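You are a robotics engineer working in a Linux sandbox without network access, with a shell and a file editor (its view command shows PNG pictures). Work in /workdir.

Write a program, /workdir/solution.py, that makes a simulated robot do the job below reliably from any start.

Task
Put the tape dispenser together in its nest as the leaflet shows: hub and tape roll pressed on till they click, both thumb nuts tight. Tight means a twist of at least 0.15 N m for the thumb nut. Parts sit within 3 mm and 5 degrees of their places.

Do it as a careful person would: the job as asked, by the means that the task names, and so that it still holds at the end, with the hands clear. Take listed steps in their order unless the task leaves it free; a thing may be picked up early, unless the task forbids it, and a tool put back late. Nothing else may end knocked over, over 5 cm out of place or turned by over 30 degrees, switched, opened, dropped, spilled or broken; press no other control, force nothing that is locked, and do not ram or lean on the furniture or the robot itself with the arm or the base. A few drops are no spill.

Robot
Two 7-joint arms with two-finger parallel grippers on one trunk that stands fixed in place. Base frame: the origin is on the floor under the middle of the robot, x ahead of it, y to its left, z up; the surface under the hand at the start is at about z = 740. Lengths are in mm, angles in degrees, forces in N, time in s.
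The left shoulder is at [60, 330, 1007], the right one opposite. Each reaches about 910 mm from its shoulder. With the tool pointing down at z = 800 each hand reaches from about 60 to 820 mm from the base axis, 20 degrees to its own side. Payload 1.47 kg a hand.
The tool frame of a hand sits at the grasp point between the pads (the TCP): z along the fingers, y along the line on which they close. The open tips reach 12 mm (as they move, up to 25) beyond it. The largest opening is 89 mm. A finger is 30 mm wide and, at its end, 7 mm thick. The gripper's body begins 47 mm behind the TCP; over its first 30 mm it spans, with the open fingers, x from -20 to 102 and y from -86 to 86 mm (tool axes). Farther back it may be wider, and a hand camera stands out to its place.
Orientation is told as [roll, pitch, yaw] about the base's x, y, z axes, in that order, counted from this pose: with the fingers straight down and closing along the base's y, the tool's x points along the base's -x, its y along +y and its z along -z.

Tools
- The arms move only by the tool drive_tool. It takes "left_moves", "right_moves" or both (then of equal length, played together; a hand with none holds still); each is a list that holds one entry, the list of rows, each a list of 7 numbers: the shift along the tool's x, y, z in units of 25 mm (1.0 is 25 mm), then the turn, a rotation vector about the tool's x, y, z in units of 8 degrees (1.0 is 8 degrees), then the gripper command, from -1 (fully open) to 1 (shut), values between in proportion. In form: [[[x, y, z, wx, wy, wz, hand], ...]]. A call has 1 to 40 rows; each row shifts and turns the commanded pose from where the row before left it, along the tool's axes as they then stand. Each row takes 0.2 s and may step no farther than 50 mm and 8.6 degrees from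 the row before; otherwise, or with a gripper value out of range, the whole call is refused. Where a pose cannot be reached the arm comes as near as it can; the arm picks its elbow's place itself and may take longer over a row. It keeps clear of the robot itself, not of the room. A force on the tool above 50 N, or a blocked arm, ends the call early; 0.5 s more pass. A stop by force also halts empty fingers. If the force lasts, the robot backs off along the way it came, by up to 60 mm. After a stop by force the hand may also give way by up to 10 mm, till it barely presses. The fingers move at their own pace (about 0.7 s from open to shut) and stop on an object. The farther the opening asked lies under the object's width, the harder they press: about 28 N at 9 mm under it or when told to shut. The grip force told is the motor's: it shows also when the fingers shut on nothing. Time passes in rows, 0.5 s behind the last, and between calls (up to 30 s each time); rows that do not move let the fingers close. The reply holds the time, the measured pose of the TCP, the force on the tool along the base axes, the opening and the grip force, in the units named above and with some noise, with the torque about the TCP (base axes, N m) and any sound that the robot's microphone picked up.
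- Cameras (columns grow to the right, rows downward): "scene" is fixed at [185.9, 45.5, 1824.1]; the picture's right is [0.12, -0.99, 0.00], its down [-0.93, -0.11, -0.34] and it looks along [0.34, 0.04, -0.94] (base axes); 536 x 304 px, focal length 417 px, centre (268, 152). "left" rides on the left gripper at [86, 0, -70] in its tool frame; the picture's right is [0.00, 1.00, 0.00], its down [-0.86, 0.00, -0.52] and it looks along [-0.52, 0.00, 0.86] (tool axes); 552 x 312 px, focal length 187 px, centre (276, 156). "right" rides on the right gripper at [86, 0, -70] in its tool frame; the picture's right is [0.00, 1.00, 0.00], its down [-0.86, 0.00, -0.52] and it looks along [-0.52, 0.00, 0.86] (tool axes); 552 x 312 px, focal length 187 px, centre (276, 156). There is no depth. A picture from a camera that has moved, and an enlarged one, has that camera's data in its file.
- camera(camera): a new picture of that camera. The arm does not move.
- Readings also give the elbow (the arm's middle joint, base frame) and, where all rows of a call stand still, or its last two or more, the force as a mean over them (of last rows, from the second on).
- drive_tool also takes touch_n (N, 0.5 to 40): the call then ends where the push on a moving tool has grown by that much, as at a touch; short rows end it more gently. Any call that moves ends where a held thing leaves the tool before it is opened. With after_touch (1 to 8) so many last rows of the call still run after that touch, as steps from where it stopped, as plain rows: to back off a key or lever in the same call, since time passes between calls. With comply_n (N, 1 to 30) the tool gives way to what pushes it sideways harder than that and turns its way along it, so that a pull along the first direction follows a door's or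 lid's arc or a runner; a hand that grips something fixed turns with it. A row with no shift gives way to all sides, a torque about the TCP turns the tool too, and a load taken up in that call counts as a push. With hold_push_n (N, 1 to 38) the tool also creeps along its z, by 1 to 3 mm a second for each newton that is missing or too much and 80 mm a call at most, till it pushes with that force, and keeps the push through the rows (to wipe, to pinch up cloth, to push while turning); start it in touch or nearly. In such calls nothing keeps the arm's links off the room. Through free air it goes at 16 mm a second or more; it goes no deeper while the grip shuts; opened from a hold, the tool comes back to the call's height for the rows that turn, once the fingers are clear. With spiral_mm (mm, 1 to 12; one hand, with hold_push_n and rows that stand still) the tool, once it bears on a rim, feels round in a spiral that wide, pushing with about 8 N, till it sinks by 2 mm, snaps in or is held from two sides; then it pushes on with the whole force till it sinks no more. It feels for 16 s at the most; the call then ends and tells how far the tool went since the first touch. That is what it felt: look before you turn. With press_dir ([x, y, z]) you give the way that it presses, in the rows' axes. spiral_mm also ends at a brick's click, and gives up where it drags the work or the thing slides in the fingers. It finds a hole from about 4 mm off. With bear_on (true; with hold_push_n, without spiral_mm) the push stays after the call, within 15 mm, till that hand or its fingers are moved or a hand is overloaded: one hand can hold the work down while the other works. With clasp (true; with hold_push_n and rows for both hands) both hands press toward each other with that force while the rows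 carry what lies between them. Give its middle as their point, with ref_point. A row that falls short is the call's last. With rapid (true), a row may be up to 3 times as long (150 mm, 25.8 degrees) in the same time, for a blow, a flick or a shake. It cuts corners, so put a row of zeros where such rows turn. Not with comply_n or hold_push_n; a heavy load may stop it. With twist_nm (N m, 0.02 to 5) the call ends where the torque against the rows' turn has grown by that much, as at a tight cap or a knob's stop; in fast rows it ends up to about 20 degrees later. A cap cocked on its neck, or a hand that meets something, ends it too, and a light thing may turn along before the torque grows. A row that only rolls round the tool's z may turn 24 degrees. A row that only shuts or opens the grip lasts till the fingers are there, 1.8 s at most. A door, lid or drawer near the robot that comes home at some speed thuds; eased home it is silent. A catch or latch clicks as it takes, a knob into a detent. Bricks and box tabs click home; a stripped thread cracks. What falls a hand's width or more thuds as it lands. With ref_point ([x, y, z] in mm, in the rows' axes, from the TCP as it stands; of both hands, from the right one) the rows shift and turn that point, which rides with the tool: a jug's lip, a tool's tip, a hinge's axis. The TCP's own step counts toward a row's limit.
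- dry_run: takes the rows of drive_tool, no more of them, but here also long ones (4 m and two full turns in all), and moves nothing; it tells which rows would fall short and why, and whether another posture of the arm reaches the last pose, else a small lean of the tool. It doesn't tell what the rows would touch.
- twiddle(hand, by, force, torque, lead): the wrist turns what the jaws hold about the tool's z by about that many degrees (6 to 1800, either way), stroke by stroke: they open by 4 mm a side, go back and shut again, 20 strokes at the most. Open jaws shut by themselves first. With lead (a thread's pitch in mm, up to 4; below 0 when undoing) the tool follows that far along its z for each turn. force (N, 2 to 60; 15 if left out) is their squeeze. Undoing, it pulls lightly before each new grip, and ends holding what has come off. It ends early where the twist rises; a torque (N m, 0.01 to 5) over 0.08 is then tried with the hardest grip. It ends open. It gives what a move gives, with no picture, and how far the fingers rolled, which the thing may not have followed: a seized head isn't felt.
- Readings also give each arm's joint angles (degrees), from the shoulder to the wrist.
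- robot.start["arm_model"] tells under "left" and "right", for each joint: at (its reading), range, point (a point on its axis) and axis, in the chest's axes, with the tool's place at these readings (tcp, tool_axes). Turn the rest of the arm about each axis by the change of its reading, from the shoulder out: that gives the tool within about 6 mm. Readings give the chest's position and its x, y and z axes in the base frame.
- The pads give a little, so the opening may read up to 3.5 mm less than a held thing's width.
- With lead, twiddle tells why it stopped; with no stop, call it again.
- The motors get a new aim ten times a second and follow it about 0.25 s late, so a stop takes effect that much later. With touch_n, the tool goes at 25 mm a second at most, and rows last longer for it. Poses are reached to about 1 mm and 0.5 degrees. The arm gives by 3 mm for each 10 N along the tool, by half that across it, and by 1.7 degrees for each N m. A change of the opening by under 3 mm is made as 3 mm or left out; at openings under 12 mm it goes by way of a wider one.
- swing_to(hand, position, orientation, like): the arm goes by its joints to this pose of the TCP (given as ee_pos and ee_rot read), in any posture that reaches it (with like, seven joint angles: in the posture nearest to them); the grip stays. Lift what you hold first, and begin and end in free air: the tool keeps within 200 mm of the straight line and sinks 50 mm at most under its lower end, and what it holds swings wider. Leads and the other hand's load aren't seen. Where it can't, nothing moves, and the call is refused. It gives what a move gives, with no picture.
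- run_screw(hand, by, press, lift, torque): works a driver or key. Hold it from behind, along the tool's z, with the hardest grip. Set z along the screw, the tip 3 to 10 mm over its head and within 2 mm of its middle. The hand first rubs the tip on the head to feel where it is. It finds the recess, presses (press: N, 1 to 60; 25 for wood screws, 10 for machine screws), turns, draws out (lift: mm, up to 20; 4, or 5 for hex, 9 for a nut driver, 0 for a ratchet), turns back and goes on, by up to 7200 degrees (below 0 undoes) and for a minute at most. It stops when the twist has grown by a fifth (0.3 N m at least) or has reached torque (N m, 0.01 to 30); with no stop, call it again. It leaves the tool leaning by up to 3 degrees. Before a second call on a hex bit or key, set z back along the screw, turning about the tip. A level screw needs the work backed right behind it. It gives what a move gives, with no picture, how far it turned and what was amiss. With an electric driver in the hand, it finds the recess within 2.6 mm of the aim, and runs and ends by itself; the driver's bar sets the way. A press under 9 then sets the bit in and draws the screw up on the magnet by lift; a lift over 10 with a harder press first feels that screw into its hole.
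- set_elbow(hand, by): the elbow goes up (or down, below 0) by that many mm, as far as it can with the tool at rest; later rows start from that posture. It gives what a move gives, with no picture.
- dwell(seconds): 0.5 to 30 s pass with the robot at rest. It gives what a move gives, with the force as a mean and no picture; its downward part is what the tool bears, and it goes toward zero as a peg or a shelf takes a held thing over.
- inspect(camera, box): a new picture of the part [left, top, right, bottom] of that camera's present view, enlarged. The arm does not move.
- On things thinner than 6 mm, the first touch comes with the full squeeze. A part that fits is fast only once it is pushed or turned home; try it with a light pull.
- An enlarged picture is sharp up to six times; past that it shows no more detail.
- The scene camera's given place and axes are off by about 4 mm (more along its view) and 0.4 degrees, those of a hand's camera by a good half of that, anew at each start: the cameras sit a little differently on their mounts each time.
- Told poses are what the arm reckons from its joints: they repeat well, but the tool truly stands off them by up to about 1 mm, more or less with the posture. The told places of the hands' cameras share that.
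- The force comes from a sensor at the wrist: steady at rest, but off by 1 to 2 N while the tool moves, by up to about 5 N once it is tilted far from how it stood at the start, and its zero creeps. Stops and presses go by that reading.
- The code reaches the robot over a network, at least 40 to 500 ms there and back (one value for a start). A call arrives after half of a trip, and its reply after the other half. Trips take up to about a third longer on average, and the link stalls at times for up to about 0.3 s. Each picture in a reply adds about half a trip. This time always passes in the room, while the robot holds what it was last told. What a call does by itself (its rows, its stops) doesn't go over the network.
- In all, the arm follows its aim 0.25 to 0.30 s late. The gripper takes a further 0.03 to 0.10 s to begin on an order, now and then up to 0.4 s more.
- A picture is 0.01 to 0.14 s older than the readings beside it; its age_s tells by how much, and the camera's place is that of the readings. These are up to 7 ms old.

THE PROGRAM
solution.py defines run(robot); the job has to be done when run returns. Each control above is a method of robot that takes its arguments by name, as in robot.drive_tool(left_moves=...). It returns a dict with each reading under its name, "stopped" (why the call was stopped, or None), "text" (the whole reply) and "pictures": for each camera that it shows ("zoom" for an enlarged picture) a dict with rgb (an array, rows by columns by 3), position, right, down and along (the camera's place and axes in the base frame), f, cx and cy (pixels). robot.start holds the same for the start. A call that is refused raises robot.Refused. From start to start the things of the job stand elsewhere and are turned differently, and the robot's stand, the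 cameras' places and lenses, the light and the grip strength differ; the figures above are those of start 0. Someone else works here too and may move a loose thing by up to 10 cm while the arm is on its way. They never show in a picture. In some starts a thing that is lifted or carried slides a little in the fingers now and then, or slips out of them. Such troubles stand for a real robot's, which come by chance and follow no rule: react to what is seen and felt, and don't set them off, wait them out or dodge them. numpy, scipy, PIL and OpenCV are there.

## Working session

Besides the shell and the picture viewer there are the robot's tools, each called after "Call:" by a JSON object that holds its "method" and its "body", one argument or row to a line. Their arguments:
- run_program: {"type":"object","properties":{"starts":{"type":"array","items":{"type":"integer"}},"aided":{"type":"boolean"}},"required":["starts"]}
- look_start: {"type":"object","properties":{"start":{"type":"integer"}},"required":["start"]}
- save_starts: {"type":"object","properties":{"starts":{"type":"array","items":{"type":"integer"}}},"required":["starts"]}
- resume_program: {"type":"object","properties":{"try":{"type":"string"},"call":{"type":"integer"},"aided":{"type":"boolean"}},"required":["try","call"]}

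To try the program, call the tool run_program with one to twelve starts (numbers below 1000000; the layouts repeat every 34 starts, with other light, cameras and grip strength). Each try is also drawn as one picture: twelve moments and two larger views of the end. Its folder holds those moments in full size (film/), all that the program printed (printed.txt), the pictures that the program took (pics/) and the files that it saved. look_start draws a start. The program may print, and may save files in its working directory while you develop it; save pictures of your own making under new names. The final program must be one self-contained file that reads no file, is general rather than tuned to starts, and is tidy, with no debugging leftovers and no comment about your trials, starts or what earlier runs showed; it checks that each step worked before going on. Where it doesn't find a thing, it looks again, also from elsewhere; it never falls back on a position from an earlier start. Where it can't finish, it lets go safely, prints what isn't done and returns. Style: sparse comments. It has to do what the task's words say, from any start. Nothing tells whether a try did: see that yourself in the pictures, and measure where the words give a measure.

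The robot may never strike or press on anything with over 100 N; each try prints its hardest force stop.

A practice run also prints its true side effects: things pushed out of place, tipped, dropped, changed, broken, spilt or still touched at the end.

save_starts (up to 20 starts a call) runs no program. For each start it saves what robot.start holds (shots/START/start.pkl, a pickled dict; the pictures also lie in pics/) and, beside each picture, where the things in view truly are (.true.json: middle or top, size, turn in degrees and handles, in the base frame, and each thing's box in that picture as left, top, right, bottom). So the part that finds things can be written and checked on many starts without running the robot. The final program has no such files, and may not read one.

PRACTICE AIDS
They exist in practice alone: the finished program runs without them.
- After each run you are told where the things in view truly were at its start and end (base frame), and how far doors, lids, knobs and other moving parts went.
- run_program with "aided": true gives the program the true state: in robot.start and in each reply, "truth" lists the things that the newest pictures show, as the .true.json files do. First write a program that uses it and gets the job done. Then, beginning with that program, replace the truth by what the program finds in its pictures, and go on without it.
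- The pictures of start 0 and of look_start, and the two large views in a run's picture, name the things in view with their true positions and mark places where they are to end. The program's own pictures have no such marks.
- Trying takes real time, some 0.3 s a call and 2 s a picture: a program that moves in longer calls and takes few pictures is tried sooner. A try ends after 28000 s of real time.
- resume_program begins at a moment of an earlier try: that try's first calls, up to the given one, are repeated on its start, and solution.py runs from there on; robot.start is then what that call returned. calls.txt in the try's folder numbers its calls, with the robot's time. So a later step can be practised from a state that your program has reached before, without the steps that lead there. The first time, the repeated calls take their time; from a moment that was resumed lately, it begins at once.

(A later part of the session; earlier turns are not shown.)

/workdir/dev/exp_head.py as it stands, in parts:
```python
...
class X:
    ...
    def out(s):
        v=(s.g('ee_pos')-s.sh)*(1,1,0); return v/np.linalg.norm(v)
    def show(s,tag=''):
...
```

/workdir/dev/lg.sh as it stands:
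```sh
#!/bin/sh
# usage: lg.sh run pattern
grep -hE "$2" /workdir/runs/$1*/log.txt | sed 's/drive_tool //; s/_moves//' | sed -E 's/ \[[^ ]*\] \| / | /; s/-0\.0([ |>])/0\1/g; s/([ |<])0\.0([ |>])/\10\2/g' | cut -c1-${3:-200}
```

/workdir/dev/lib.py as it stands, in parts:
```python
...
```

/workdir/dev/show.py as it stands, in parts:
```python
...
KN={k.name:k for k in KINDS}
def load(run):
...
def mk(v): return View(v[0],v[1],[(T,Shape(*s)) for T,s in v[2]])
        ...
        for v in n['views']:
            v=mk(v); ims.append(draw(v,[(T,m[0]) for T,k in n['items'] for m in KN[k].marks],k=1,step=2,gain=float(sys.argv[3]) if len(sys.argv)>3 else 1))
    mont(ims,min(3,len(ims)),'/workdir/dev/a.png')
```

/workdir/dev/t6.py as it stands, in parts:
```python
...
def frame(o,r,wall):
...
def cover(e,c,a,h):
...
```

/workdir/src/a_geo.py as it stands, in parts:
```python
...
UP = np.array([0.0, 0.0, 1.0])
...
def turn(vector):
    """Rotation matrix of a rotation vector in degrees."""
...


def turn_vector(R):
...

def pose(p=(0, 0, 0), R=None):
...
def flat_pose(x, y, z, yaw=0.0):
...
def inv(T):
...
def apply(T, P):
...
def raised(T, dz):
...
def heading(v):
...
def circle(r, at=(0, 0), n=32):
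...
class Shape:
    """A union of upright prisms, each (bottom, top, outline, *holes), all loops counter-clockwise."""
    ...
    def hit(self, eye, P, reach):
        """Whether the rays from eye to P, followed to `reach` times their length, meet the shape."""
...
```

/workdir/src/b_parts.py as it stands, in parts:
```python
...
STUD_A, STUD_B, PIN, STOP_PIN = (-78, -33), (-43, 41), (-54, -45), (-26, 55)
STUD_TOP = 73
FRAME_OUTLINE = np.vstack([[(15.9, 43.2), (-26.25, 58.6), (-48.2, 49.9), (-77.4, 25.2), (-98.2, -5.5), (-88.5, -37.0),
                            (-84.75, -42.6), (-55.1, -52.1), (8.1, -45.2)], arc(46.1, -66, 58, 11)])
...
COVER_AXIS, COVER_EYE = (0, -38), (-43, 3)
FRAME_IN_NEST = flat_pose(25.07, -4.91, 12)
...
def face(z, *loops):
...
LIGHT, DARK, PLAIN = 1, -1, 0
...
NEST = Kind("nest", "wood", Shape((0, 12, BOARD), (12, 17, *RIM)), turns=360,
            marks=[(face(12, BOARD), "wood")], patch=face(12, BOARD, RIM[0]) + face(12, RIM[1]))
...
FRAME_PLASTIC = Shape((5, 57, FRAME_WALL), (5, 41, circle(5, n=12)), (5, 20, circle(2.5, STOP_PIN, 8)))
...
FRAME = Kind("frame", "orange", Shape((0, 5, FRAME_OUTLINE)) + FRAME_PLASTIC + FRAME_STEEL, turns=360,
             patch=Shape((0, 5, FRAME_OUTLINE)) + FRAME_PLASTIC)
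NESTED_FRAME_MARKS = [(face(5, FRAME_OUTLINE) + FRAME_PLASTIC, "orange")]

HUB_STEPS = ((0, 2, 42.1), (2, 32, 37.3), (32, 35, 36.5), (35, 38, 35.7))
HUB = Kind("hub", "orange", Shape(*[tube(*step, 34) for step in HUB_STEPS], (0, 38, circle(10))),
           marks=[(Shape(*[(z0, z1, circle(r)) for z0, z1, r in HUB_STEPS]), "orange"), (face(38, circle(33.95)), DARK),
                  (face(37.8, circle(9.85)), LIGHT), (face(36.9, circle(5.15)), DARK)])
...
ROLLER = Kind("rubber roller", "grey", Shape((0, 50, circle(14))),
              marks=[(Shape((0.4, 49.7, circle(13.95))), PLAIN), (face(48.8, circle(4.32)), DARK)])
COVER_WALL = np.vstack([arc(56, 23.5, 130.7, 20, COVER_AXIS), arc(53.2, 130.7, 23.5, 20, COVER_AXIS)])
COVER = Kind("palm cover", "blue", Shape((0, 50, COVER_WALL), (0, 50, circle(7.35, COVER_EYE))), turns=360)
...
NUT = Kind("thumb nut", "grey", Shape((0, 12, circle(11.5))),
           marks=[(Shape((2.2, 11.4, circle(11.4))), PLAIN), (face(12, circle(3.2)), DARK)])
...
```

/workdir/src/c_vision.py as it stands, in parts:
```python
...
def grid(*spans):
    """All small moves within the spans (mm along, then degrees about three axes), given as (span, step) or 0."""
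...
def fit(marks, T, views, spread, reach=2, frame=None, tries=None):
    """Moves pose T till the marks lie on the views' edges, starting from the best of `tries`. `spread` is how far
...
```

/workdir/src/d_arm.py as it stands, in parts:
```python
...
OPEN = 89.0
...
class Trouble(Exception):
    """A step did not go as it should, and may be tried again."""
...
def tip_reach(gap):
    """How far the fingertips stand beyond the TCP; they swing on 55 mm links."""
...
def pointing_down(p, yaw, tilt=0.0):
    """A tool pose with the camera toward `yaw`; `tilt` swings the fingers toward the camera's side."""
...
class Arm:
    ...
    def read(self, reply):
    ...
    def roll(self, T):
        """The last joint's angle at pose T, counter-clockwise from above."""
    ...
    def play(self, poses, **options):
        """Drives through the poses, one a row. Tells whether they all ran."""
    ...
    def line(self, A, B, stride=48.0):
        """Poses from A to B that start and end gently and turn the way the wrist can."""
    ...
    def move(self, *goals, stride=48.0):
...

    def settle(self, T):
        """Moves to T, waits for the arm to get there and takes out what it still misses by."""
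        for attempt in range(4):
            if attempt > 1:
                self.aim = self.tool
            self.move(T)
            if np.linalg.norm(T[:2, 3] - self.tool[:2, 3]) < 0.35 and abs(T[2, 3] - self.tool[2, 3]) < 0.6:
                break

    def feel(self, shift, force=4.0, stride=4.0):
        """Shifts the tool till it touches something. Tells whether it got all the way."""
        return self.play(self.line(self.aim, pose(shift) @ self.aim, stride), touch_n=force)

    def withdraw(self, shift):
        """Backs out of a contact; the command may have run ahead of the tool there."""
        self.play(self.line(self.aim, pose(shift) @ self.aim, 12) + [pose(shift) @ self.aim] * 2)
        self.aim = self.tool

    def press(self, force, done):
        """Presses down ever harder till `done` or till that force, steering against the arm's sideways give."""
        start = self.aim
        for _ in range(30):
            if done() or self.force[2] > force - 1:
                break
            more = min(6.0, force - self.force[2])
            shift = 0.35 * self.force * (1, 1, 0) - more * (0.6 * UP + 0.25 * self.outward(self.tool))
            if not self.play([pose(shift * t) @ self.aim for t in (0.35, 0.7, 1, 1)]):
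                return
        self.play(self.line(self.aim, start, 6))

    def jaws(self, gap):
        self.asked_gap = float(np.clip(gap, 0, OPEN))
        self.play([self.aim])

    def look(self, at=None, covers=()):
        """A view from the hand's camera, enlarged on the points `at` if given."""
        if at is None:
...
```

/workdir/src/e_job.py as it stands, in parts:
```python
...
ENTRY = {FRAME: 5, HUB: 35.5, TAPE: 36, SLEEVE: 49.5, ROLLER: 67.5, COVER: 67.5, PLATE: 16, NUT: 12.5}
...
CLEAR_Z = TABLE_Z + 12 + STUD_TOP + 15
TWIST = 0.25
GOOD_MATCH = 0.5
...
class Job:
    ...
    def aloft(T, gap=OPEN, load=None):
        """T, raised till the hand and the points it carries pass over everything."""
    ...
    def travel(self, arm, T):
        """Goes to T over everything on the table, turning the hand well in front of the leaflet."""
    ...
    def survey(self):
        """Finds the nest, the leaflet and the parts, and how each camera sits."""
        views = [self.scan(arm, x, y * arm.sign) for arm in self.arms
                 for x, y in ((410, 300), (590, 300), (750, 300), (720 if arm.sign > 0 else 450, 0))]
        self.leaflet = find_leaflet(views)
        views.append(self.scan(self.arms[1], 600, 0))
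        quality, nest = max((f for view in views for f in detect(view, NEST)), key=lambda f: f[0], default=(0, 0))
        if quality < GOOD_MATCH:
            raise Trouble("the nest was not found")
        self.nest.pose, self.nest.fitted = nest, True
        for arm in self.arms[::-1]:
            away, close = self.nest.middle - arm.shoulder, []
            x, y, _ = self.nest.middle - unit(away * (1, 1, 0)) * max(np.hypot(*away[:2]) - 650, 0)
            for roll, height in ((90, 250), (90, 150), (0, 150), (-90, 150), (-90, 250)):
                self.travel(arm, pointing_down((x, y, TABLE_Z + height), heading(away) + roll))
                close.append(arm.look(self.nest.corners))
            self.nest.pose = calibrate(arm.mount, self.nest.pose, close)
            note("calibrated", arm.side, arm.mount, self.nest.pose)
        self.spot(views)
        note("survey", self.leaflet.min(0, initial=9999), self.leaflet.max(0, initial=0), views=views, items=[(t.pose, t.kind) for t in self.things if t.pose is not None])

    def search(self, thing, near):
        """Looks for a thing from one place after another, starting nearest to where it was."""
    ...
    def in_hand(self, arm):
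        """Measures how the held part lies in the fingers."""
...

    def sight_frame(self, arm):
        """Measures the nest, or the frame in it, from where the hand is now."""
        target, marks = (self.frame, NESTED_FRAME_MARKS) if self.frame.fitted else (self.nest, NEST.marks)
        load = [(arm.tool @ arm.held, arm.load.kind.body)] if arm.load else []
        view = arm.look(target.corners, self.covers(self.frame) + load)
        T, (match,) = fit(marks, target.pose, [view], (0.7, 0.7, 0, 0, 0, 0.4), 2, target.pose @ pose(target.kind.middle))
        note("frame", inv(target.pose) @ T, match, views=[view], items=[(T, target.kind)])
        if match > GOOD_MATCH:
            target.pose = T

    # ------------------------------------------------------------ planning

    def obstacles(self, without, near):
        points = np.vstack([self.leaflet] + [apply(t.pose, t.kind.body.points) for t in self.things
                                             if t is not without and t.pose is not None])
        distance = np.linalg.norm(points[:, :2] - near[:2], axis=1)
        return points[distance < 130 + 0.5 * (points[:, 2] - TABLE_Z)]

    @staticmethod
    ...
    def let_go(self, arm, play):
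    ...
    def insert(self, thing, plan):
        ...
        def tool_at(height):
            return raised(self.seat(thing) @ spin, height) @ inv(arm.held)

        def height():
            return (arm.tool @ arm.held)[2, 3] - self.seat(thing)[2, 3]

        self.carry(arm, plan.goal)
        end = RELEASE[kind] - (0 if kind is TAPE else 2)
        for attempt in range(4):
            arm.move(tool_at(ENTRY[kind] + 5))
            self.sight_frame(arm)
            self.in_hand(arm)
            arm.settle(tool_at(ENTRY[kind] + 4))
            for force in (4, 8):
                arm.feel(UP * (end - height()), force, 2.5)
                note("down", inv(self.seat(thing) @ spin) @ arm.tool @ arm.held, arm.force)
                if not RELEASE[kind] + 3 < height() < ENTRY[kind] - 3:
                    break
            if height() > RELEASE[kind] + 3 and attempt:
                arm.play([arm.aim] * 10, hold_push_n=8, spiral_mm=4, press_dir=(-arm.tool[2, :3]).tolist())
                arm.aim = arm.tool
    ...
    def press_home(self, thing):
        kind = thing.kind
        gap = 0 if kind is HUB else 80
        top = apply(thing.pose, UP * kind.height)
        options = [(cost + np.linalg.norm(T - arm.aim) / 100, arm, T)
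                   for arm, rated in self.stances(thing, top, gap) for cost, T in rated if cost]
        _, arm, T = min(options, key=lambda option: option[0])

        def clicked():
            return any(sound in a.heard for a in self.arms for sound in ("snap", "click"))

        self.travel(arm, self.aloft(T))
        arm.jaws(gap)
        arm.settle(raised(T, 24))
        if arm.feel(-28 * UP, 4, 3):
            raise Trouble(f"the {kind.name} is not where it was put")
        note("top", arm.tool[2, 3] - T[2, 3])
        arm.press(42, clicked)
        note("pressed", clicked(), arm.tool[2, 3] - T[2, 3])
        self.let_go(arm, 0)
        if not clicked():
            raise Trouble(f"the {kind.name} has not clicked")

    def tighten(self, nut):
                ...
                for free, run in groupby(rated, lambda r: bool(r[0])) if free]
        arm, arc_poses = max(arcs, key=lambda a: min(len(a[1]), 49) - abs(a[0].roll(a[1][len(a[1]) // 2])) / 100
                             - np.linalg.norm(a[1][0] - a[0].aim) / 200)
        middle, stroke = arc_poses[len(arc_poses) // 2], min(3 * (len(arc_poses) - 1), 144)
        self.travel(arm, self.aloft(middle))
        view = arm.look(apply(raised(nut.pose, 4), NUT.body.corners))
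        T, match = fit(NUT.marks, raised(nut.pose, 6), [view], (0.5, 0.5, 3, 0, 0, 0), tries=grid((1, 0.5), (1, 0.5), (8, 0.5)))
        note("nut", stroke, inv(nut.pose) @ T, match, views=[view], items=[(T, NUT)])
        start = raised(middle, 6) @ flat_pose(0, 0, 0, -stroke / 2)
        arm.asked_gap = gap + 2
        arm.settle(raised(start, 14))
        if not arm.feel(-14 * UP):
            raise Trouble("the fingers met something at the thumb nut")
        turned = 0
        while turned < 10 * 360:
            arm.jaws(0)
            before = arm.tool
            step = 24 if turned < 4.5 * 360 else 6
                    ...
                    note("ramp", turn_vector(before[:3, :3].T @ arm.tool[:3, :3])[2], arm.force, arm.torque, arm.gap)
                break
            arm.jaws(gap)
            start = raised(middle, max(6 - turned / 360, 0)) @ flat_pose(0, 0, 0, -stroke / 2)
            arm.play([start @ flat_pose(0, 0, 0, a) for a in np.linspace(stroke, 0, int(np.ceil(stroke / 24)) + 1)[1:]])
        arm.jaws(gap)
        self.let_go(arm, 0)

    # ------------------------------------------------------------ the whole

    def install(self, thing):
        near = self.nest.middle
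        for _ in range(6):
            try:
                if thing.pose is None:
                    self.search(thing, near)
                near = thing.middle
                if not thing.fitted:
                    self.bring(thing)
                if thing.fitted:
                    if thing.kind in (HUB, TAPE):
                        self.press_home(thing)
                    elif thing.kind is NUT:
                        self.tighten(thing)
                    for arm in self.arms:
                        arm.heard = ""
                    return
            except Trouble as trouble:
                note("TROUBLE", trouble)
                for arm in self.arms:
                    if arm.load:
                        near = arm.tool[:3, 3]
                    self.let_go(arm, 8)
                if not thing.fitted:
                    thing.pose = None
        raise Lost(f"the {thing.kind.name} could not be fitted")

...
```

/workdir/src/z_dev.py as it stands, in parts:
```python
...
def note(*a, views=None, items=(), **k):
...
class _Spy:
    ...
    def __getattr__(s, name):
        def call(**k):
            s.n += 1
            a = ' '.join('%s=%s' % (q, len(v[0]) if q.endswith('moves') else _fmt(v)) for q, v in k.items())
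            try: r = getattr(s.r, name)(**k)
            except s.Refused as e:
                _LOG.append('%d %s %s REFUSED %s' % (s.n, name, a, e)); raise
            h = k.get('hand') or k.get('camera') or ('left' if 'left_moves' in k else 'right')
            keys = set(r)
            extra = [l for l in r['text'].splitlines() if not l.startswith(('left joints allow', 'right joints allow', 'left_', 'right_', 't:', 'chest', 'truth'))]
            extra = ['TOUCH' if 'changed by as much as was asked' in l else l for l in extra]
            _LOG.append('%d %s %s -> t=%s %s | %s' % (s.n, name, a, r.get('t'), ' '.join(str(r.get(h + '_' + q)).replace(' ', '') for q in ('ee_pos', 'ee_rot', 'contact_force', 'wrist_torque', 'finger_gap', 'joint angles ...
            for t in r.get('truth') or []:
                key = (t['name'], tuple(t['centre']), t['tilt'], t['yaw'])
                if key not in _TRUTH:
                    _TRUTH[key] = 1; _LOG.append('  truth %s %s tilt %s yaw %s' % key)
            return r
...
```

Call:
{"method": "resume_program", "body": {
  "try": "011_start38",
  "call": 587,
  "aided": true
}}

```text
start 38: the program ran to its end; ended at 889 s after 26 calls; force stops 0; side effects: td roll on the floor; picture: runs/016_start38/film.png
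truly, at the start (base frame, mm): dispenser frame middle [642.0, 376.0, 776.0], turned -178.0 degrees; guide sleeve middle [508.0, 119.0, 765.0], turned -9.0 degrees; rubber roller middle [459.0, 166.0, 765.0], turned 176.0 degrees; palm cover middle [587.0, 254.0, 765.0], turned -156.0 degrees; side plate middle [681.0, -420.0, 746.0], turned -120.0 degrees; roll hub middle [417.0, -13.0, 759.0], turned 27.0 degrees; spare tape roll middle [410.0, -265.0, 764.0], turned 159.0 degrees; thumb nut middle [616.0, -275.0, 746.0], turned -68.0 degrees; thumb nut middle [745.0, -355.0, 746.0], turned -29.0 degrees; plate rest middle [710.0, -130.0, 747.0], turned -90.0 degrees
truly, at the end (base frame, mm): dispenser frame middle [707.0, -21.0, 785.0], turned -65.0 degrees; guide sleeve middle [838.0, 159.0, 747.0], turned 21.0 degrees; rubber roller middle [594.0, 336.0, 754.0], turned 179.0 degrees; palm cover middle [534.0, 273.0, 751.0], turned -109.0 degrees; side plate middle [593.0, 72.0, 758.0], turned -96.0 degrees; roll hub middle [714.0, -46.0, 772.0], turned 51.0 degrees; thumb nut middle [745.0, -355.0, 746.0], turned -29.0 degrees; plate rest middle [710.0, -130.0, 747.0], turned -90.0 degrees; dispenser leaflet middle [951.0, -47.0, 873.0], turned -91.0 degrees
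0)] [-65.0] 22.1
 862.0 [777.6,-188.1,774.5] [3.7,0.9,-155.2] [0.6,0.4,0.2] [-0.08,0.11,-0.01] 0.0  
    [([616.0, -275.0, 746.0], -68.0), ([745.0, -355.0, 746.0], -29.0)] [-65.0] 22.6
 863.1 [776.9,-188.6,775.0] [3.7,0.9,-160.2] [0.3,0.0,-0.1] [-0.01,0.05,0.01] 0.0  
    [([616.0, -275.0, 746.0], -68.0), ([745.0, -355.0, 746.0], -29.0)] [-65.0] 22.9
still 864.7 [776.7,-188.9,774.2] [3.7,0.9,-160.1] [0.3,0.1,-0.1] [-0.02,0.05,0.0] 0.0  
    [([616.0, -275.0, 746.0], -68.0), ([745.0, -355.0, 746.0], -29.0)] [-65.0] 23.0
 869.4 [777.4,-188.5,774.4] [3.7,-0.6,-16.4] [0.4,0.2,-0.3] [-0.06,0.08,0.01] 0.0  
 870.9 [777.7,-188.3,774.3] [3.6,-0.4,-32.5] [0.3,0.2,0.2] [-0.06,0.04,0.0] 0.0  
    [([616.0, -275.0, 746.0], -68.0), ([745.0, -355.0, 746.0], -29.0)] [-65.0] 22.6
 872.5 [777.2,-188.1,773.9] [3.6,-0.4,-48.2] [0.6,0.0,0.0] [-0.03,0.09,0.01] 0.0  
    [([616.0, -275.0, 746.0], -68.0), ([745.0, -355.0, 746.0], -29.0)] [-65.0] 22.9
 873.9 [777.4,-188.3,774.6] [3.9,-0.1,-64.3] [0.6,0.1,-0.6] [-0.03,0.08,0.0] 0.0  
    [([616.0, -275.0, 746.0], -68.0), ([745.0, -355.0, 746.0], -29.0)] [-65.0] 22.7
 875.4 [777.3,-188.0,774.3] [3.9,0.0,-80.1] [0.6,0.1,0.0] [-0.03,0.09,0.01] 0.0  
    [([616.0, -275.0, 746.0], -68.0), ([745.0, -355.0, 746.0], -29.0)] [-65.0] 23.1
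 876.8 [777.2,-187.9,774.3] [3.9,0.0,-96.1] [0.3,-0.1,-0.1] [-0.03,0.06,0.0] 0.0  
    [([616.0, -275.0, 746.0], -68.0), ([745.0, -355.0, 746.0], -29.0)] [-65.0] 22.7
 878.2 [777.5,-188.5,774.7] [3.8,0.5,-112.4] [0.6,0.3,0.1] [-0.06,0.1,0.0] 0.0  
    [([616.0, -275.0, 746.0], -68.0), ([745.0, -355.0, 746.0], -29.0)] [-65.0] 23.2
 879.7 [777.6,-188.4,774.6] [3.8,0.5,-128.3] [0.4,0.2,0.1] [-0.05,0.06,0.01] 0.0  
    [([616.0, -275.0, 746.0], -68.0), ([745.0, -355.0, 746.0], -29.0)] [-65.0] 22.6
 881.1 [777.1,-188.5,774.6] [3.8,0.7,-144.2] [0.2,0.3,-0.1] [-0.06,0.03,0.0] 0.0  
    [([616.0, -275.0, 746.0], -68.0), ([745.0, -355.0, 746.0], -29.0)] [-65.0] 22.8
 882.6 [776.3,-188.1,774.8] [3.7,0.7,-159.9] [0.2,0.2,0.2] [-0.05,0.03,0.0] 0.0  
    [([616.0, -275.0, 746.0], -68.0), ([745.0, -355.0, 746.0], -29.0)] [-65.0] 22.1
still 884.4 [776.2,-188.2,774.4] [3.7,0.7,-159.9] [0.0,0.4,-0.3] [-0.08,0.01,0.0] 0.0  
    [([616.0, -275.0, 746.0], -68.0), ([745.0, -355.0, 746.0], -29.0)] [-65.0] 22.8
 889.2 [777.6,-188.3,774.4] [3.7,-0.6,-16.0] [0.0,0.2,0.1] [-0.06,0.01,0.0] 0.0  
{'name': 'thumb nut', 'centre': [616.0, -275.0, 746.0], 'size': [23.0, 23.0, 12.0], 'yaw': -68.0, 'tilt': 0, 'foot_top_z': [740.0, 752.0]}
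```

```bash
cd /workdir && dev/lg.sh 011 '^# (frame|plan|down|spiral)' 110 | tail -52; cd dev && python show.py 011 20,25,27,32,41,46,52,54
```

```text
# plan frame  4.10 left 51 0.00 23.90 <589.9 14.6 752.0|0 0 -89.9>
# frame <-0.1 -0.1 0|0 0 0> 0.94 @3
# down <-0.1 0.4 2.1|0.1 0.2 0.1> [-0.60 0.10 -0.80]
# plan hub  2.44 right 0 0.00 37.50 <589.6 15.1 759.7|0 0.0 44.8>
# plan hub  2.44 right 0 0.00 37.50 <589.6 15.1 759.7|0 0.0 44.8>
# frame <0.2 0.1 0|0 0 -0.2> 0.84 @10
# down <0.1 0.2 1.5|0.1 -0.2 -0.1> [-0.20 0.00 1.50]
# plan tape roll  7.09 right 0 0.00 33 <589.8 14.9 766.7|0 0 29.6>
# frame <0.2 -0.3 0|0 0.0 -0.1> 0.87 @15
# down <0.8 -0.5 6.4|-0.2 -0.3 0> [0.30 0.10 -0.90]
# plan guide sleeve  5.97 left 0 0.00 31 <544.9 69.1 757.7|0 0 -30.5>
# frame <0 0.2 0|0 0.0 0> 0.73 @20
# down <-0.7 -1.2 0.7|0 0.3 -0.2> [0.40 0.10 0.50]
# plan rubber roller  3.74 right 0 0.00 46 <557.4 93.0 757.7|0 0 74.5>
# frame <-1.5 -1.5 0|0 0 -1.2> 0.77 @25
# down <0.2 -0.3 64.5|0.1 0 0.0> [0.20 -0.40 -0.20]
# frame <1.6 1.4 0|0.0 0 1.0> 0.78 @27
# down <-1.0 0.5 0.4|0.1 -0.1 -0.2> [-0.80 0.80 3.10]
# plan palm cover  9.28 left 170 0.00 22.70 <627.5 14.0 767.7|0 0.0 -90.6>
# frame <1.0 0.4 0|0.0 0 0.8> 0.79 @32
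# down <0 0.5 8.9|0 -0.2 -0.2> [0.90 0.70 0.90]
# plan side plate  3.84 right 64.70 0.00 30 <593.5 79.5 809.0|0 0.0 -89.9>
# plan side plate  3.87 right 64.70 0.00 30 <593.5 79.5 809.0|0 0.0 -89.9>
# plan side plate  3.83 right 64.70 0.00 30 <593.5 79.5 809.0|0 0.0 -89.9>
# frame <-1.1 0.1 0|0 0 -0.2> 0.84 @41
# down <0 0.0 2.0|-0.3 0.1 0.1> [0.10 0.10 1.00]
# plan thumb nut  2.67 right 0 0.00 41 <557.2 92.6 819.5|0 0 -0.1>
# frame <0.5 -1.4 0|0 0 0.1> 0.80 @46
# down <0.4 0.6 6.0|0.1 0 -0.1> [1.20 0.50 1.30]
# plan thumb nut  2.65 right 0 0.00 41 <629.7 57.0 819.5|0 0 -15.0>
# frame <-0.2 2.0 0|0 0 0.3> 0.82 @52
# down <0.4 0.4 11.4|-0.4 0.4 0> [-0.20 -0.20 0.20]
# frame <0.4 1.6 0|0 0 0.2> 0.87 @54
# down <-0.7 -0.4 11.4|-0.3 0.3 0.3> [-0.10 0.70 0.00]
# spiral <-1.1 0.1 6.3|-0.1 0.4 0.4> [-1.00 -0.20 0.90]
```

View /workdir/dev/a.png

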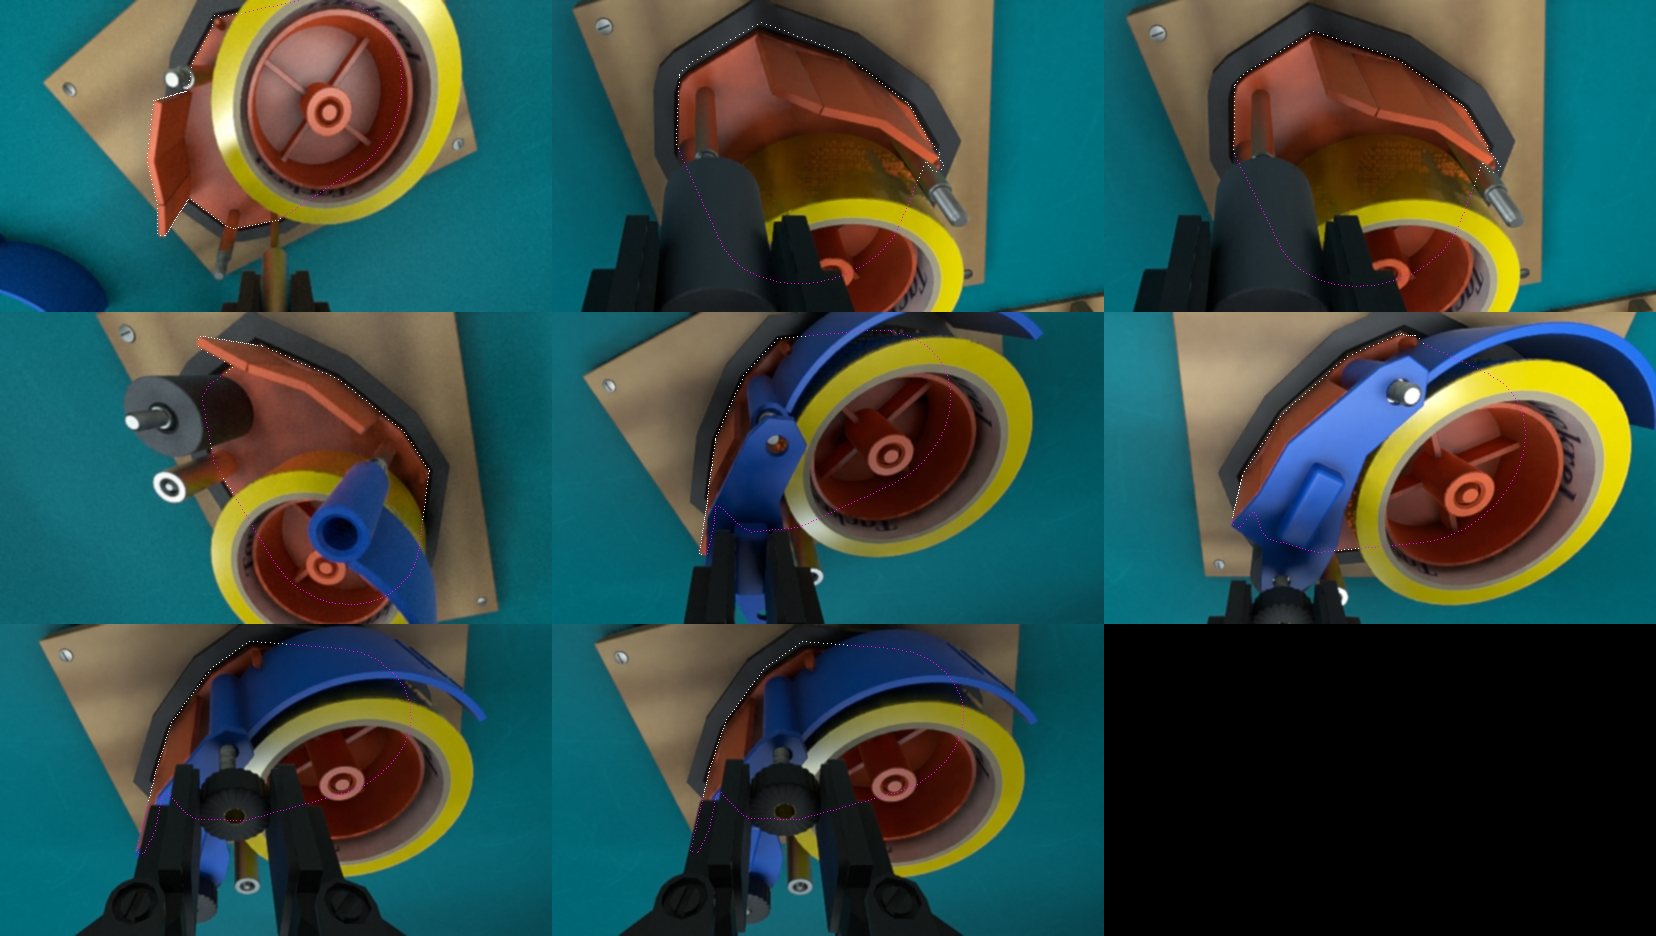

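```bash
cd /workdir/dev && grep -h "calibrated" ../runs/011_start38/log.txt ../runs/010_start38/log.txt ../runs/009_start4/log.txt; cat > f1.py <<'EOF'
from show import *
import re
STUDS=Shape(*[(z0,z1,circle(r,at,16)) for at in (STUD_A,STUD_B) for z0,z1,r in ((40,57,4),(57,72.3,3),(72.3,73,2.4))],(40,54.5,circle(2.5,PIN,16)))
for run in sys.argv[1:]:
    N=load(run)
    l=[x for x in open(glob.glob(f'/workdir/runs/{run}*/log.txt')[0]) if 'calibrated' in x][-1]
    a=[float(x) for x in re.search(r'<(.*)>',l).group(1).replace('|',' ').split()]
    nest=flat_pose(a[0],a[1],a[2],a[5]); F=nest@FRAME_IN_NEST
    for i,n in enumerate(N):
        if n['tag'] not in('frame','confirm') or n['items'][0][1]=='nest' or (n['tag']=='confirm' and n['items'][0][1]!='frame'): continue
        v=mk(n['views'][0]); out=[]
        cov=list(v.covers)
        v.covers=cov+[(F,FRAME.body)]
        T,m=fit(NEST.marks,nest,[v],(1,1,1,0,0,.2),2)
        out.append((inv(nest)@T)[:3,3]); out.append(m)
        F1=T@FRAME_IN_NEST
        v.covers=cov
        for marks in ([(NESTED_FRAME_MARKS[0][0],LIGHT)],[(NESTED_FRAME_MARKS[0][0],LIGHT),(STUDS,PLAIN)],[(STUDS,PLAIN)]):
            T,m=fit(marks,F1,[v],(.7,.7,0,0,0,.4),1,F1@pose(FRAME.middle),grid((1.5,.5),(1.5,.5)))
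            out.append(np.r_[(apply(inv(F)@T,[(*STUD_A,73),(*STUD_B,73)])[:,:2]-[STUD_A,STUD_B]).ravel(),m])
        print(i,' | '.join(' '.join('%4.1f'%x for x in o) for o in out))
EOF
python f1.py 011 010 009
```

```text
# calibrated right [-4.27 -0.34 3.55 0.03 -0.07 0.03] <594.9 39.5 740.0|0.0 -0.0 -90.2>
# calibrated left [0.35 1.32 2.19 -0.01 0.10 0.06] <594.8 39.7 740.0|-0.0 -0.0 -89.9>
# calibrated right [-3.79 0.60 1.68 0.01 -0.16 -0.03] <594.9 39.6 741.9|-0.0 -0.0 -90.2> [0.93 0.94 0.94 0.92 0.88]
# calibrated left [0.30 1.51 0.51 -0.17 0.14 0.07] <594.8 39.7 741.9|0.0 -0.0 -89.9> [0.92 0.92 0.93 0.92 0.91]
# calibrated right [-1.09 0.18 4.75 -0.26 0.16 0.11] <594.3 39.9 739.9|0.0 -0.0 -90.1> [0.96 0.98 0.96 0.95 0.96]
# calibrated left [-1.13 0.33 -0.15 -0.03 0.02 0.03] <595.1 40.0 739.9|0.0 -0.0 -89.9> [0.91 0.92 0.92 0.89 0.91]
5 -0.1  0.1 -0.0 |  0.9 | -0.7  0.0 -0.2 -0.2  0.9 | -0.8  0.0 -0.4 -0.2  0.8 | -0.5  0.6 -0.3  0.5  0.6
10 -0.0  0.3 -0.3 |  0.9 | -0.6  0.4 -0.1  0.2  0.8 | -0.8  0.6 -0.1  0.3  0.8 | -1.0  0.9 -0.8  0.8  0.7
15 -0.1  0.7 -0.3 |  0.9 | -0.5  0.1  0.0 -0.2  0.9 | -0.5  0.2  0.1 -0.1  0.8 | -0.3  0.6  0.3  0.4  0.7
20 -0.2  0.1  0.1 |  0.9 | -0.0  0.5  0.4  0.3  0.7 | -0.0  0.5  0.4  0.3  0.6 | -0.0  0.5  0.2  0.4  0.5
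25  0.2  0.0 -0.1 |  1.0 | -0.8  0.3  0.2 -0.2  0.8 |  0.6 -0.4  0.6 -0.4  0.7 | -0.6 -0.2 -0.1 -0.4  0.6
27  0.0 -0.1  0.0 |  1.0 | -0.1  0.4  0.5  0.1  0.8 | -0.1  0.3  0.4  0.1  0.7 | -0.6  0.3  0.0 -0.0  0.6
32  0.1  0.1  0.5 |  0.9 |  1.1 -0.0  1.1  0.0  0.8 |  1.0  0.1  1.2  0.1  0.7 |  0.8  0.4  0.8  0.4  0.5
41  0.0  0.0 -0.0 |  0.9 |  0.0  0.6  0.4  0.4  0.8 |  0.0  0.7  0.4  0.5  0.8 | -0.1  0.3  0.2  0.1  0.0
46  0.3  0.0  0.1 |  0.9 |  0.5 -1.0  0.8 -1.1  0.8 |  0.5 -1.1  0.6 -1.2  0.8 |  1.1 -0.7  1.7 -1.0  0.0
52 -0.0 -0.3 -0.2 |  0.9 | -0.3 -0.4  0.5 -0.8  0.8 | -0.3 -0.5  0.4 -0.9  0.8 |  0.1  0.0  0.5 -0.2  0.0
54 -0.1  0.1 -0.2 |  0.9 |  0.2  1.0  1.0  0.7  0.9 | -0.4  0.1  0.3 -0.3  0.8 | -0.1  0.4  0.3  0.2  0.0
```

```bash
cd /workdir && python - <<'EOF'
import re
def sub(path, a, b, new):
    s=open(path).read(); i=s.index(a); j=s.index(b,i); open(path,'w').write(s[:i]+new+s[j:])
def rep(path,a,b):
    s=open(path).read(); assert s.count(a)==1,(a,s.count(a)); open(path,'w').write(s.replace(a,b))
open('dev/ed.py','w').write('''def sub(path, a, b, new):
    path='/workdir/src/'+path; s=open(path).read(); assert s.count(a)==1,(a,s.count(a)); i=s.index(a); j=s.index(b,i+1) if b else len(s); open(path,'w').write(s[:i]+new+s[j:])
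def rep(path,a,b):
    path='/workdir/src/'+path; s=open(path).read(); assert s.count(a)==1,(a,s.count(a)); open(path,'w').write(s.replace(a,b))
A,B,C,D,E,Z='a_geo.py','b_parts.py','c_vision.py','d_arm.py','e_job.py','z_dev.py'
''')
EOF
cd dev && python - <<'EOF'
from ed import *
sub(D,'    def settle(self, T):','    def feel(','''    def settle(self, T):
        """Comes down to T in steps, each of which takes out what the one before missed by."""
        offset = np.zeros(3)
        for rise in (9, 6, 3, 0):
            self.move(pose(offset + rise * UP) @ T)
            miss = (T[:3, 3] - self.tool[:3, 3]) * (1, 1, 0)
            offset += 0.7 * miss
        note("settled", miss, offset)

''')
sub(D,'    def withdraw(self, shift):','    def jaws(','''    def withdraw(self, shift):
        """Backs out of a contact; the command may have run ahead of the tool there."""
        goal = pose(shift) @ self.tool
        for _ in range(3):
            self.play(self.line(self.aim, goal, 12) + [goal] * 2)
            if np.linalg.norm(self.tool[:3, 3] - goal[:3, 3]) < 1.5:
                break
            self.aim = self.tool

    def press(self, done):
        """Presses down ever harder till `done`, steering against the way the arm bends under the load."""
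        start, outward = self.aim, self.outward(self.tool)
        for force in (8, 14, 20, 25, 30, 34, 38, 40, 42):
            more = force - self.force[2]
            shift = 0.2 * self.force * (1, 1, 0) - more * (0.27 * outward + 0.7 * UP * (force > 38))
            T = pose(self.aim[:3, 3] + shift, turn(0.06 * more * np.cross(UP, outward)) @ self.aim[:3, :3])
            push = {"hold_push_n": force, "bear_on": True} if force <= 38 else {}
            if not self.play(self.line(self.aim, T, 1.2) + [T] * 2, **push) or done():
                break
        self.play(self.line(self.aim, raised(start, 0.85 * max(self.force[2], 0)), 6))
        self.aim = start

''')
rep(B,'''NESTED_FRAME_MARKS = [(face(5, FRAME_OUTLINE) + FRAME_PLASTIC, "orange")]
''','''NESTED_FRAME_MARKS = [(face(5, FRAME_OUTLINE) + FRAME_PLASTIC, LIGHT)]
POST_TOPS = {at: Shape((top - 11, top - 0.7, circle(r, at, 16)), (top - 0.7, top, circle(r - 0.6, at, 16)))
             for at, r, top in ((STUD_A, 3, STUD_TOP), (STUD_B, 3, STUD_TOP), (PIN, 2.5, 55))}
''')
sub(E,'    def sight_frame(self, arm):','    # ------------------------------------------------------------ planning','''    def sight_seat(self, thing, arm):
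        """Measures, from where the hand is now, the nest, the frame in it and the posts that the part goes on."""
        covers = self.covers(self.frame) + ([(arm.tool @ arm.held, thing.kind.body)] if arm.load else [])
        view = arm.look(self.nest.corners, covers + self.covers())
        nest, (match,) = fit(NEST.marks, self.nest.pose, [view], (1, 1, 0, 0, 0, 0.2))
        note("nest", inv(self.nest.pose) @ nest, match)
        if match > GOOD_MATCH:
            self.nest.pose = nest
        if not self.frame.fitted:
            return
        view.covers[1:], T = covers, self.nest.pose @ FRAME_IN_NEST
        T, match = fit(NESTED_FRAME_MARKS, T, [view], (0.5, 0.5, 0, 0, 0, 0.3), 1, T @ pose(FRAME.middle),
                       grid((1, 0.5), (1, 0.5)))
        note("frame", inv(self.nest.pose @ FRAME_IN_NEST) @ T, match, views=[view], items=[(T, FRAME)])
        for at, top in POST_TOPS.items():
            if thing.kind.body.hit(1e4 * UP, apply(inv(thing.seat), [(*at, 0)]), 1)[0]:
                view = arm.look(apply(T, top.corners), covers)
                moved, (match,) = fit([(top, PLAIN)], T, [view], (0.3, 0.3, 0.15, 0, 0, 0), 1,
                                      tries=grid((1.2, 0.3), (1.2, 0.3)))
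                note("post", inv(T) @ moved, match, views=[view], shapes=[(moved, top.source)], at=at)
                T = pose((moved - T)[:3, 3] * (1, 1, 0) * (match > GOOD_MATCH)) @ T
        self.frame.pose = T

''')
rep(E,'''            arm.move(tool_at(ENTRY[kind] + 5))
            self.sight_frame(arm)
            self.in_hand(arm)
            arm.settle(tool_at(ENTRY[kind] + 4))''','''            arm.move(tool_at(ENTRY[kind] + (26 if kind is ROLLER else 20)))
            self.sight_seat(thing, arm)
            self.in_hand(arm)
            arm.settle(tool_at(ENTRY[kind] + 2.5))''')
rep(E,"gap = 0 if kind is HUB else 80","gap = 0 if kind is HUB else OPEN")
rep(E,"arm.press(42, clicked)","arm.press(clicked)")
sub(E,'        start = raised(middle, 6) @ flat_pose(0, 0, 0, -stroke / 2)\n','    # ------------------------------------------------------------ the whole','''
        def roll_by(angle, step, **options):
            angles = np.linspace(0, angle, int(np.ceil(abs(angle) / step)) + 1)[1:]
            return arm.play([arm.aim @ flat_pose(0, 0, max(a, 0) / 360, a) for a in angles], **options)

        first = middle @ flat_pose(0, 0, 0, -stroke / 2)
        arm.asked_gap = gap + 2
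        arm.settle(raised(first, 20))
        if not arm.feel(-14 * UP):
            raise Trouble("the fingers met something at the thumb nut")
        turned, stops = 0, 0
        while turned < 10 * 360 and stops < 3:
            unloaded = arm.force
            arm.jaws(0)
            free = roll_by(stroke, 2 if stops else 24 if turned < 4.5 * 360 else 6, twist_nm=TWIST)
            angle = turn_vector(first[:3, :3].T @ arm.tool[:3, :3])[2]
            turned += angle
            stops += not free
            note("stroke", turned, angle, free, arm.force - unloaded, arm.torque, arm.gap, arm.heard)
            if stops == 3:
                for _ in range(14):
                    roll_by(2, 1)
                    note("ramp", turn_vector(first[:3, :3].T @ arm.tool[:3, :3])[2], arm.force, arm.torque, arm.gap, arm.heard)
                    if arm.torque[2] > 0.33:
                        break
            first = pose(0.1 * free * np.clip(arm.force - unloaded, -3, 3) * (1, 1, 0)) @ first
            arm.jaws(gap)
            T = raised(first, max(6 - turned / 360, 0))
            arm.play([T @ flat_pose(0, 0, 0, a) for a in np.linspace(angle, 0, int(np.ceil(angle / 22)) + 1)])
        self.let_go(arm, 0)

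    def cover_angle(self, cover, arm):
        """How far the cover, which swings freely on its stud, stands out from its place."""
        seat = self.seat(cover)
        above = apply(seat, (0, 0, 150))
        self.travel(arm, pointing_down(above, heading(above - arm.shoulder)) @ pose((-50, 0, 0)))
        view = arm.look(apply(seat, COVER.body.corners), self.covers(self.frame, cover))
        T, (match,) = fit([(face(50, COVER_WALL), PLAIN)], seat, [view], (0.3, 0.3, 0.3, 0, 0, 4), 1,
                          seat @ pose((*COVER_EYE, 0)), grid(0, 0, 0, 0, 0, (8, 0.4)))
        note("cover", inv(seat) @ T, match, views=[view], shapes=[(T, face(50, COVER_WALL).source)])
        return heading((inv(seat) @ T)[:, 0])

    def align_cover(self, cover, want=0):
        """Nudges the cover into place: inward by its back, outward by its free end."""
        arm, extra = min(self.arms, key=lambda a: np.linalg.norm(a.tool[:3, 3] - cover.middle)), [0, 0]
        angle = self.cover_angle(cover, arm) - want
        for _ in range(4):
            if abs(angle) < 1.2:
                return
            inward, seat = int(angle > 0), self.seat(cover)
            spot = seat @ flat_pose(*COVER_AXIS, 41, 45 if inward else 23.5)
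            tip, way, lever = ((63.2, 0, 0), -spot[:3, 0], 1.04) if inward else ((57.7, -15, 0), spot[:3, 1], 1.36)
            T = min((pointing_down(apply(spot, tip) + tip_reach(0) * UP, heading(spot[:3, 1]) + yaw) for yaw in (0, 180)),
                    key=lambda T: abs(arm.roll(T)))
            T = pose(way * want * lever * (1 - 2 * inward)) @ T
            run_up = lever * abs(angle) + 4
            arm.asked_gap = 0
            self.travel(arm, self.aloft(pose(-run_up * way) @ T, 0))
            arm.settle(pose(14 * UP - run_up * way) @ T)
            if arm.feel(-14 * UP):
                arm.feel((run_up + extra[inward]) * way, 4, 1)
                note("nudge", inv(T) @ arm.tool, arm.force)
                arm.withdraw(-3 * way)
            self.let_go(arm, 0)
            angle = self.cover_angle(cover, arm) - want
            extra[inward] += np.clip(lever * angle * (2 * inward - 1), -2, 2)
        raise Trouble("the palm cover stands askew")

''')
rep(E,'''                    elif thing.kind is NUT:
''','''                    elif thing.kind is COVER:
                        self.align_cover(thing)
                        self.align_cover(thing, -3.4)
                        self.align_cover(thing)
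                    elif thing.kind is NUT:
''')
rep(E,'TWIST = 0.25','TWIST = 0.2')
rep(Z,"'t:', 'chest', 'truth'))]","'t:', 'chest', 'truth', 'stops so far'))]")
EOF
python - <<'EOF'
s=open('/workdir/dev/show.py').read()
s=s.replace("for m in KN[k].marks],k=1","for m in KN[k].marks]+[(T,Shape(*s)) for T,s in n.get('shapes',[])],k=1")
s=s.replace("step=2,","step=.7 if n['tag']=='post' else 2,")
open('/workdir/dev/show.py','w').write(s)
EOF
cd .. && ./build.sh
```

```text
(no output)
```

Call:
{"method": "run_program", "body": {
  "starts": [35,36],
  "aided": true
}}

```text
start 35: the program ran to its end; ended at 1004 s after 621 calls; force stops 0; side effects: none; picture: runs/017_start35/film.png
truly, at the start (base frame, mm): dispenser frame middle [508.0, 196.0, 776.0], turned 164.0 degrees; guide sleeve middle [731.0, 35.0, 765.0], turned 141.0 degrees; rubber roller middle [727.0, 143.0, 765.0], turned -16.0 degrees; palm cover middle [712.0, -44.0, 765.0], turned -46.0 degrees; side plate middle [751.0, -403.0, 746.0], turned 23.0 degrees; roll hub middle [562.0, -166.0, 759.0], turned -26.0 degrees; spare tape roll middle [425.0, -300.0, 764.0], turned -72.0 degrees; thumb nut middle [730.0, -259.0, 746.0], turned -86.0 degrees; thumb nut middle [571.0, -342.0, 746.0], turned 13.0 degrees; plate rest middle [710.0, -180.0, 747.0], turned -90.0 degrees
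truly, at the end (base frame, mm): dispenser frame middle [593.0, -9.0, 788.0], turned -91.0 degrees; guide sleeve middle [545.0, 20.0, 783.0], turned -125.0 degrees; rubber roller middle [558.0, 43.0, 783.0], turned -60.0 degrees; palm cover middle [625.0, -36.0, 783.0], turned -94.0 degrees; side plate middle [594.0, 31.0, 815.0], turned -91.0 degrees; roll hub middle [590.0, -35.0, 777.0], turned -27.0 degrees; spare tape roll middle [590.0, -35.0, 784.0], turned -60.0 degrees; thumb nut middle [558.0, 44.0, 818.0], turned -98.0 degrees; thumb nut middle [631.0, 7.0, 819.0], turned -48.0 degrees; plate rest middle [710.0, -180.0, 747.0], turned -90.0 degrees; dispenser leaflet middle [896.0, 38.0, 873.0], turned -94.0 degrees
ay(rows).tolist()]}, **options))
              ~~~~~~~~~~~~~~~~~~~~~^^^^^^^^^^^^^^^^^^^^^^^^^^^^^^^^^^^^^^^^^^^^^^^^^^^^^^^^^^^^^^^^
  File "solution.py", line 1273, in call
    try: r = getattr(s.r, name)(**k)
             ~~~~~~~~~~~~~~~~~~^^^^^
           ~~~~~~~~~~~~^^
Refused: row 1 steps farther than a row can; nothing moved

start 36: the program ran to its end; ended at 1085 s after 711 calls; force stops 0; side effects: none; picture: runs/017_start36/film.png
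truly, at the start (base frame, mm): dispenser frame middle [641.0, 434.0, 776.0], turned 40.0 degrees; guide sleeve middle [736.0, 228.0, 765.0], turned 123.0 degrees; rubber roller middle [489.0, 271.0, 765.0], turned 81.0 degrees; palm cover middle [593.0, 275.0, 765.0], turned 84.0 degrees; side plate middle [439.0, 34.0, 746.0], turned -118.0 degrees; roll hub middle [499.0, -133.0, 759.0], turned 23.0 degrees; spare tape roll middle [746.0, -325.0, 764.0], turned 6.0 degrees; thumb nut middle [736.0, -159.0, 746.0], turned -131.0 degrees; thumb nut middle [633.0, -119.0, 746.0], turned 177.0 degrees
truly, at the end (base frame, mm): dispenser frame middle [593.0, 91.0, 788.0], turned -91.0 degrees; guide sleeve middle [545.0, 120.0, 783.0], turned 152.0 degrees; rubber roller middle [558.0, 144.0, 783.0], turned -9.0 degrees; palm cover middle [625.0, 64.0, 783.0], turned -94.0 degrees; side plate middle [595.0, 131.0, 815.0], turned -91.0 degrees; roll hub middle [590.0, 65.0, 777.0], turned 36.0 degrees; spare tape roll middle [590.0, 65.0, 784.0], turned 34.0 degrees; thumb nut middle [558.0, 143.0, 818.0], turned -175.0 degrees; thumb nut middle [631.0, 107.0, 819.0], turned 154.0 degrees; plate rest middle [710.0, -80.0, 747.0], turned -90.0 degrees; dispenser leaflet middle [896.0, 156.0, 873.0], turned -92.0 degrees
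ay(rows).tolist()]}, **options))
              ~~~~~~~~~~~~~~~~~~~~~^^^^^^^^^^^^^^^^^^^^^^^^^^^^^^^^^^^^^^^^^^^^^^^^^^^^^^^^^^^^^^^^
  File "solution.py", line 1273, in call
    try: r = getattr(s.r, name)(**k)
             ~~~~~~~~~~~~~~~~~~^^^^^
           ~~~~~~~~~~~~^^
Refused: row 1 steps farther than a row can; nothing moved
```

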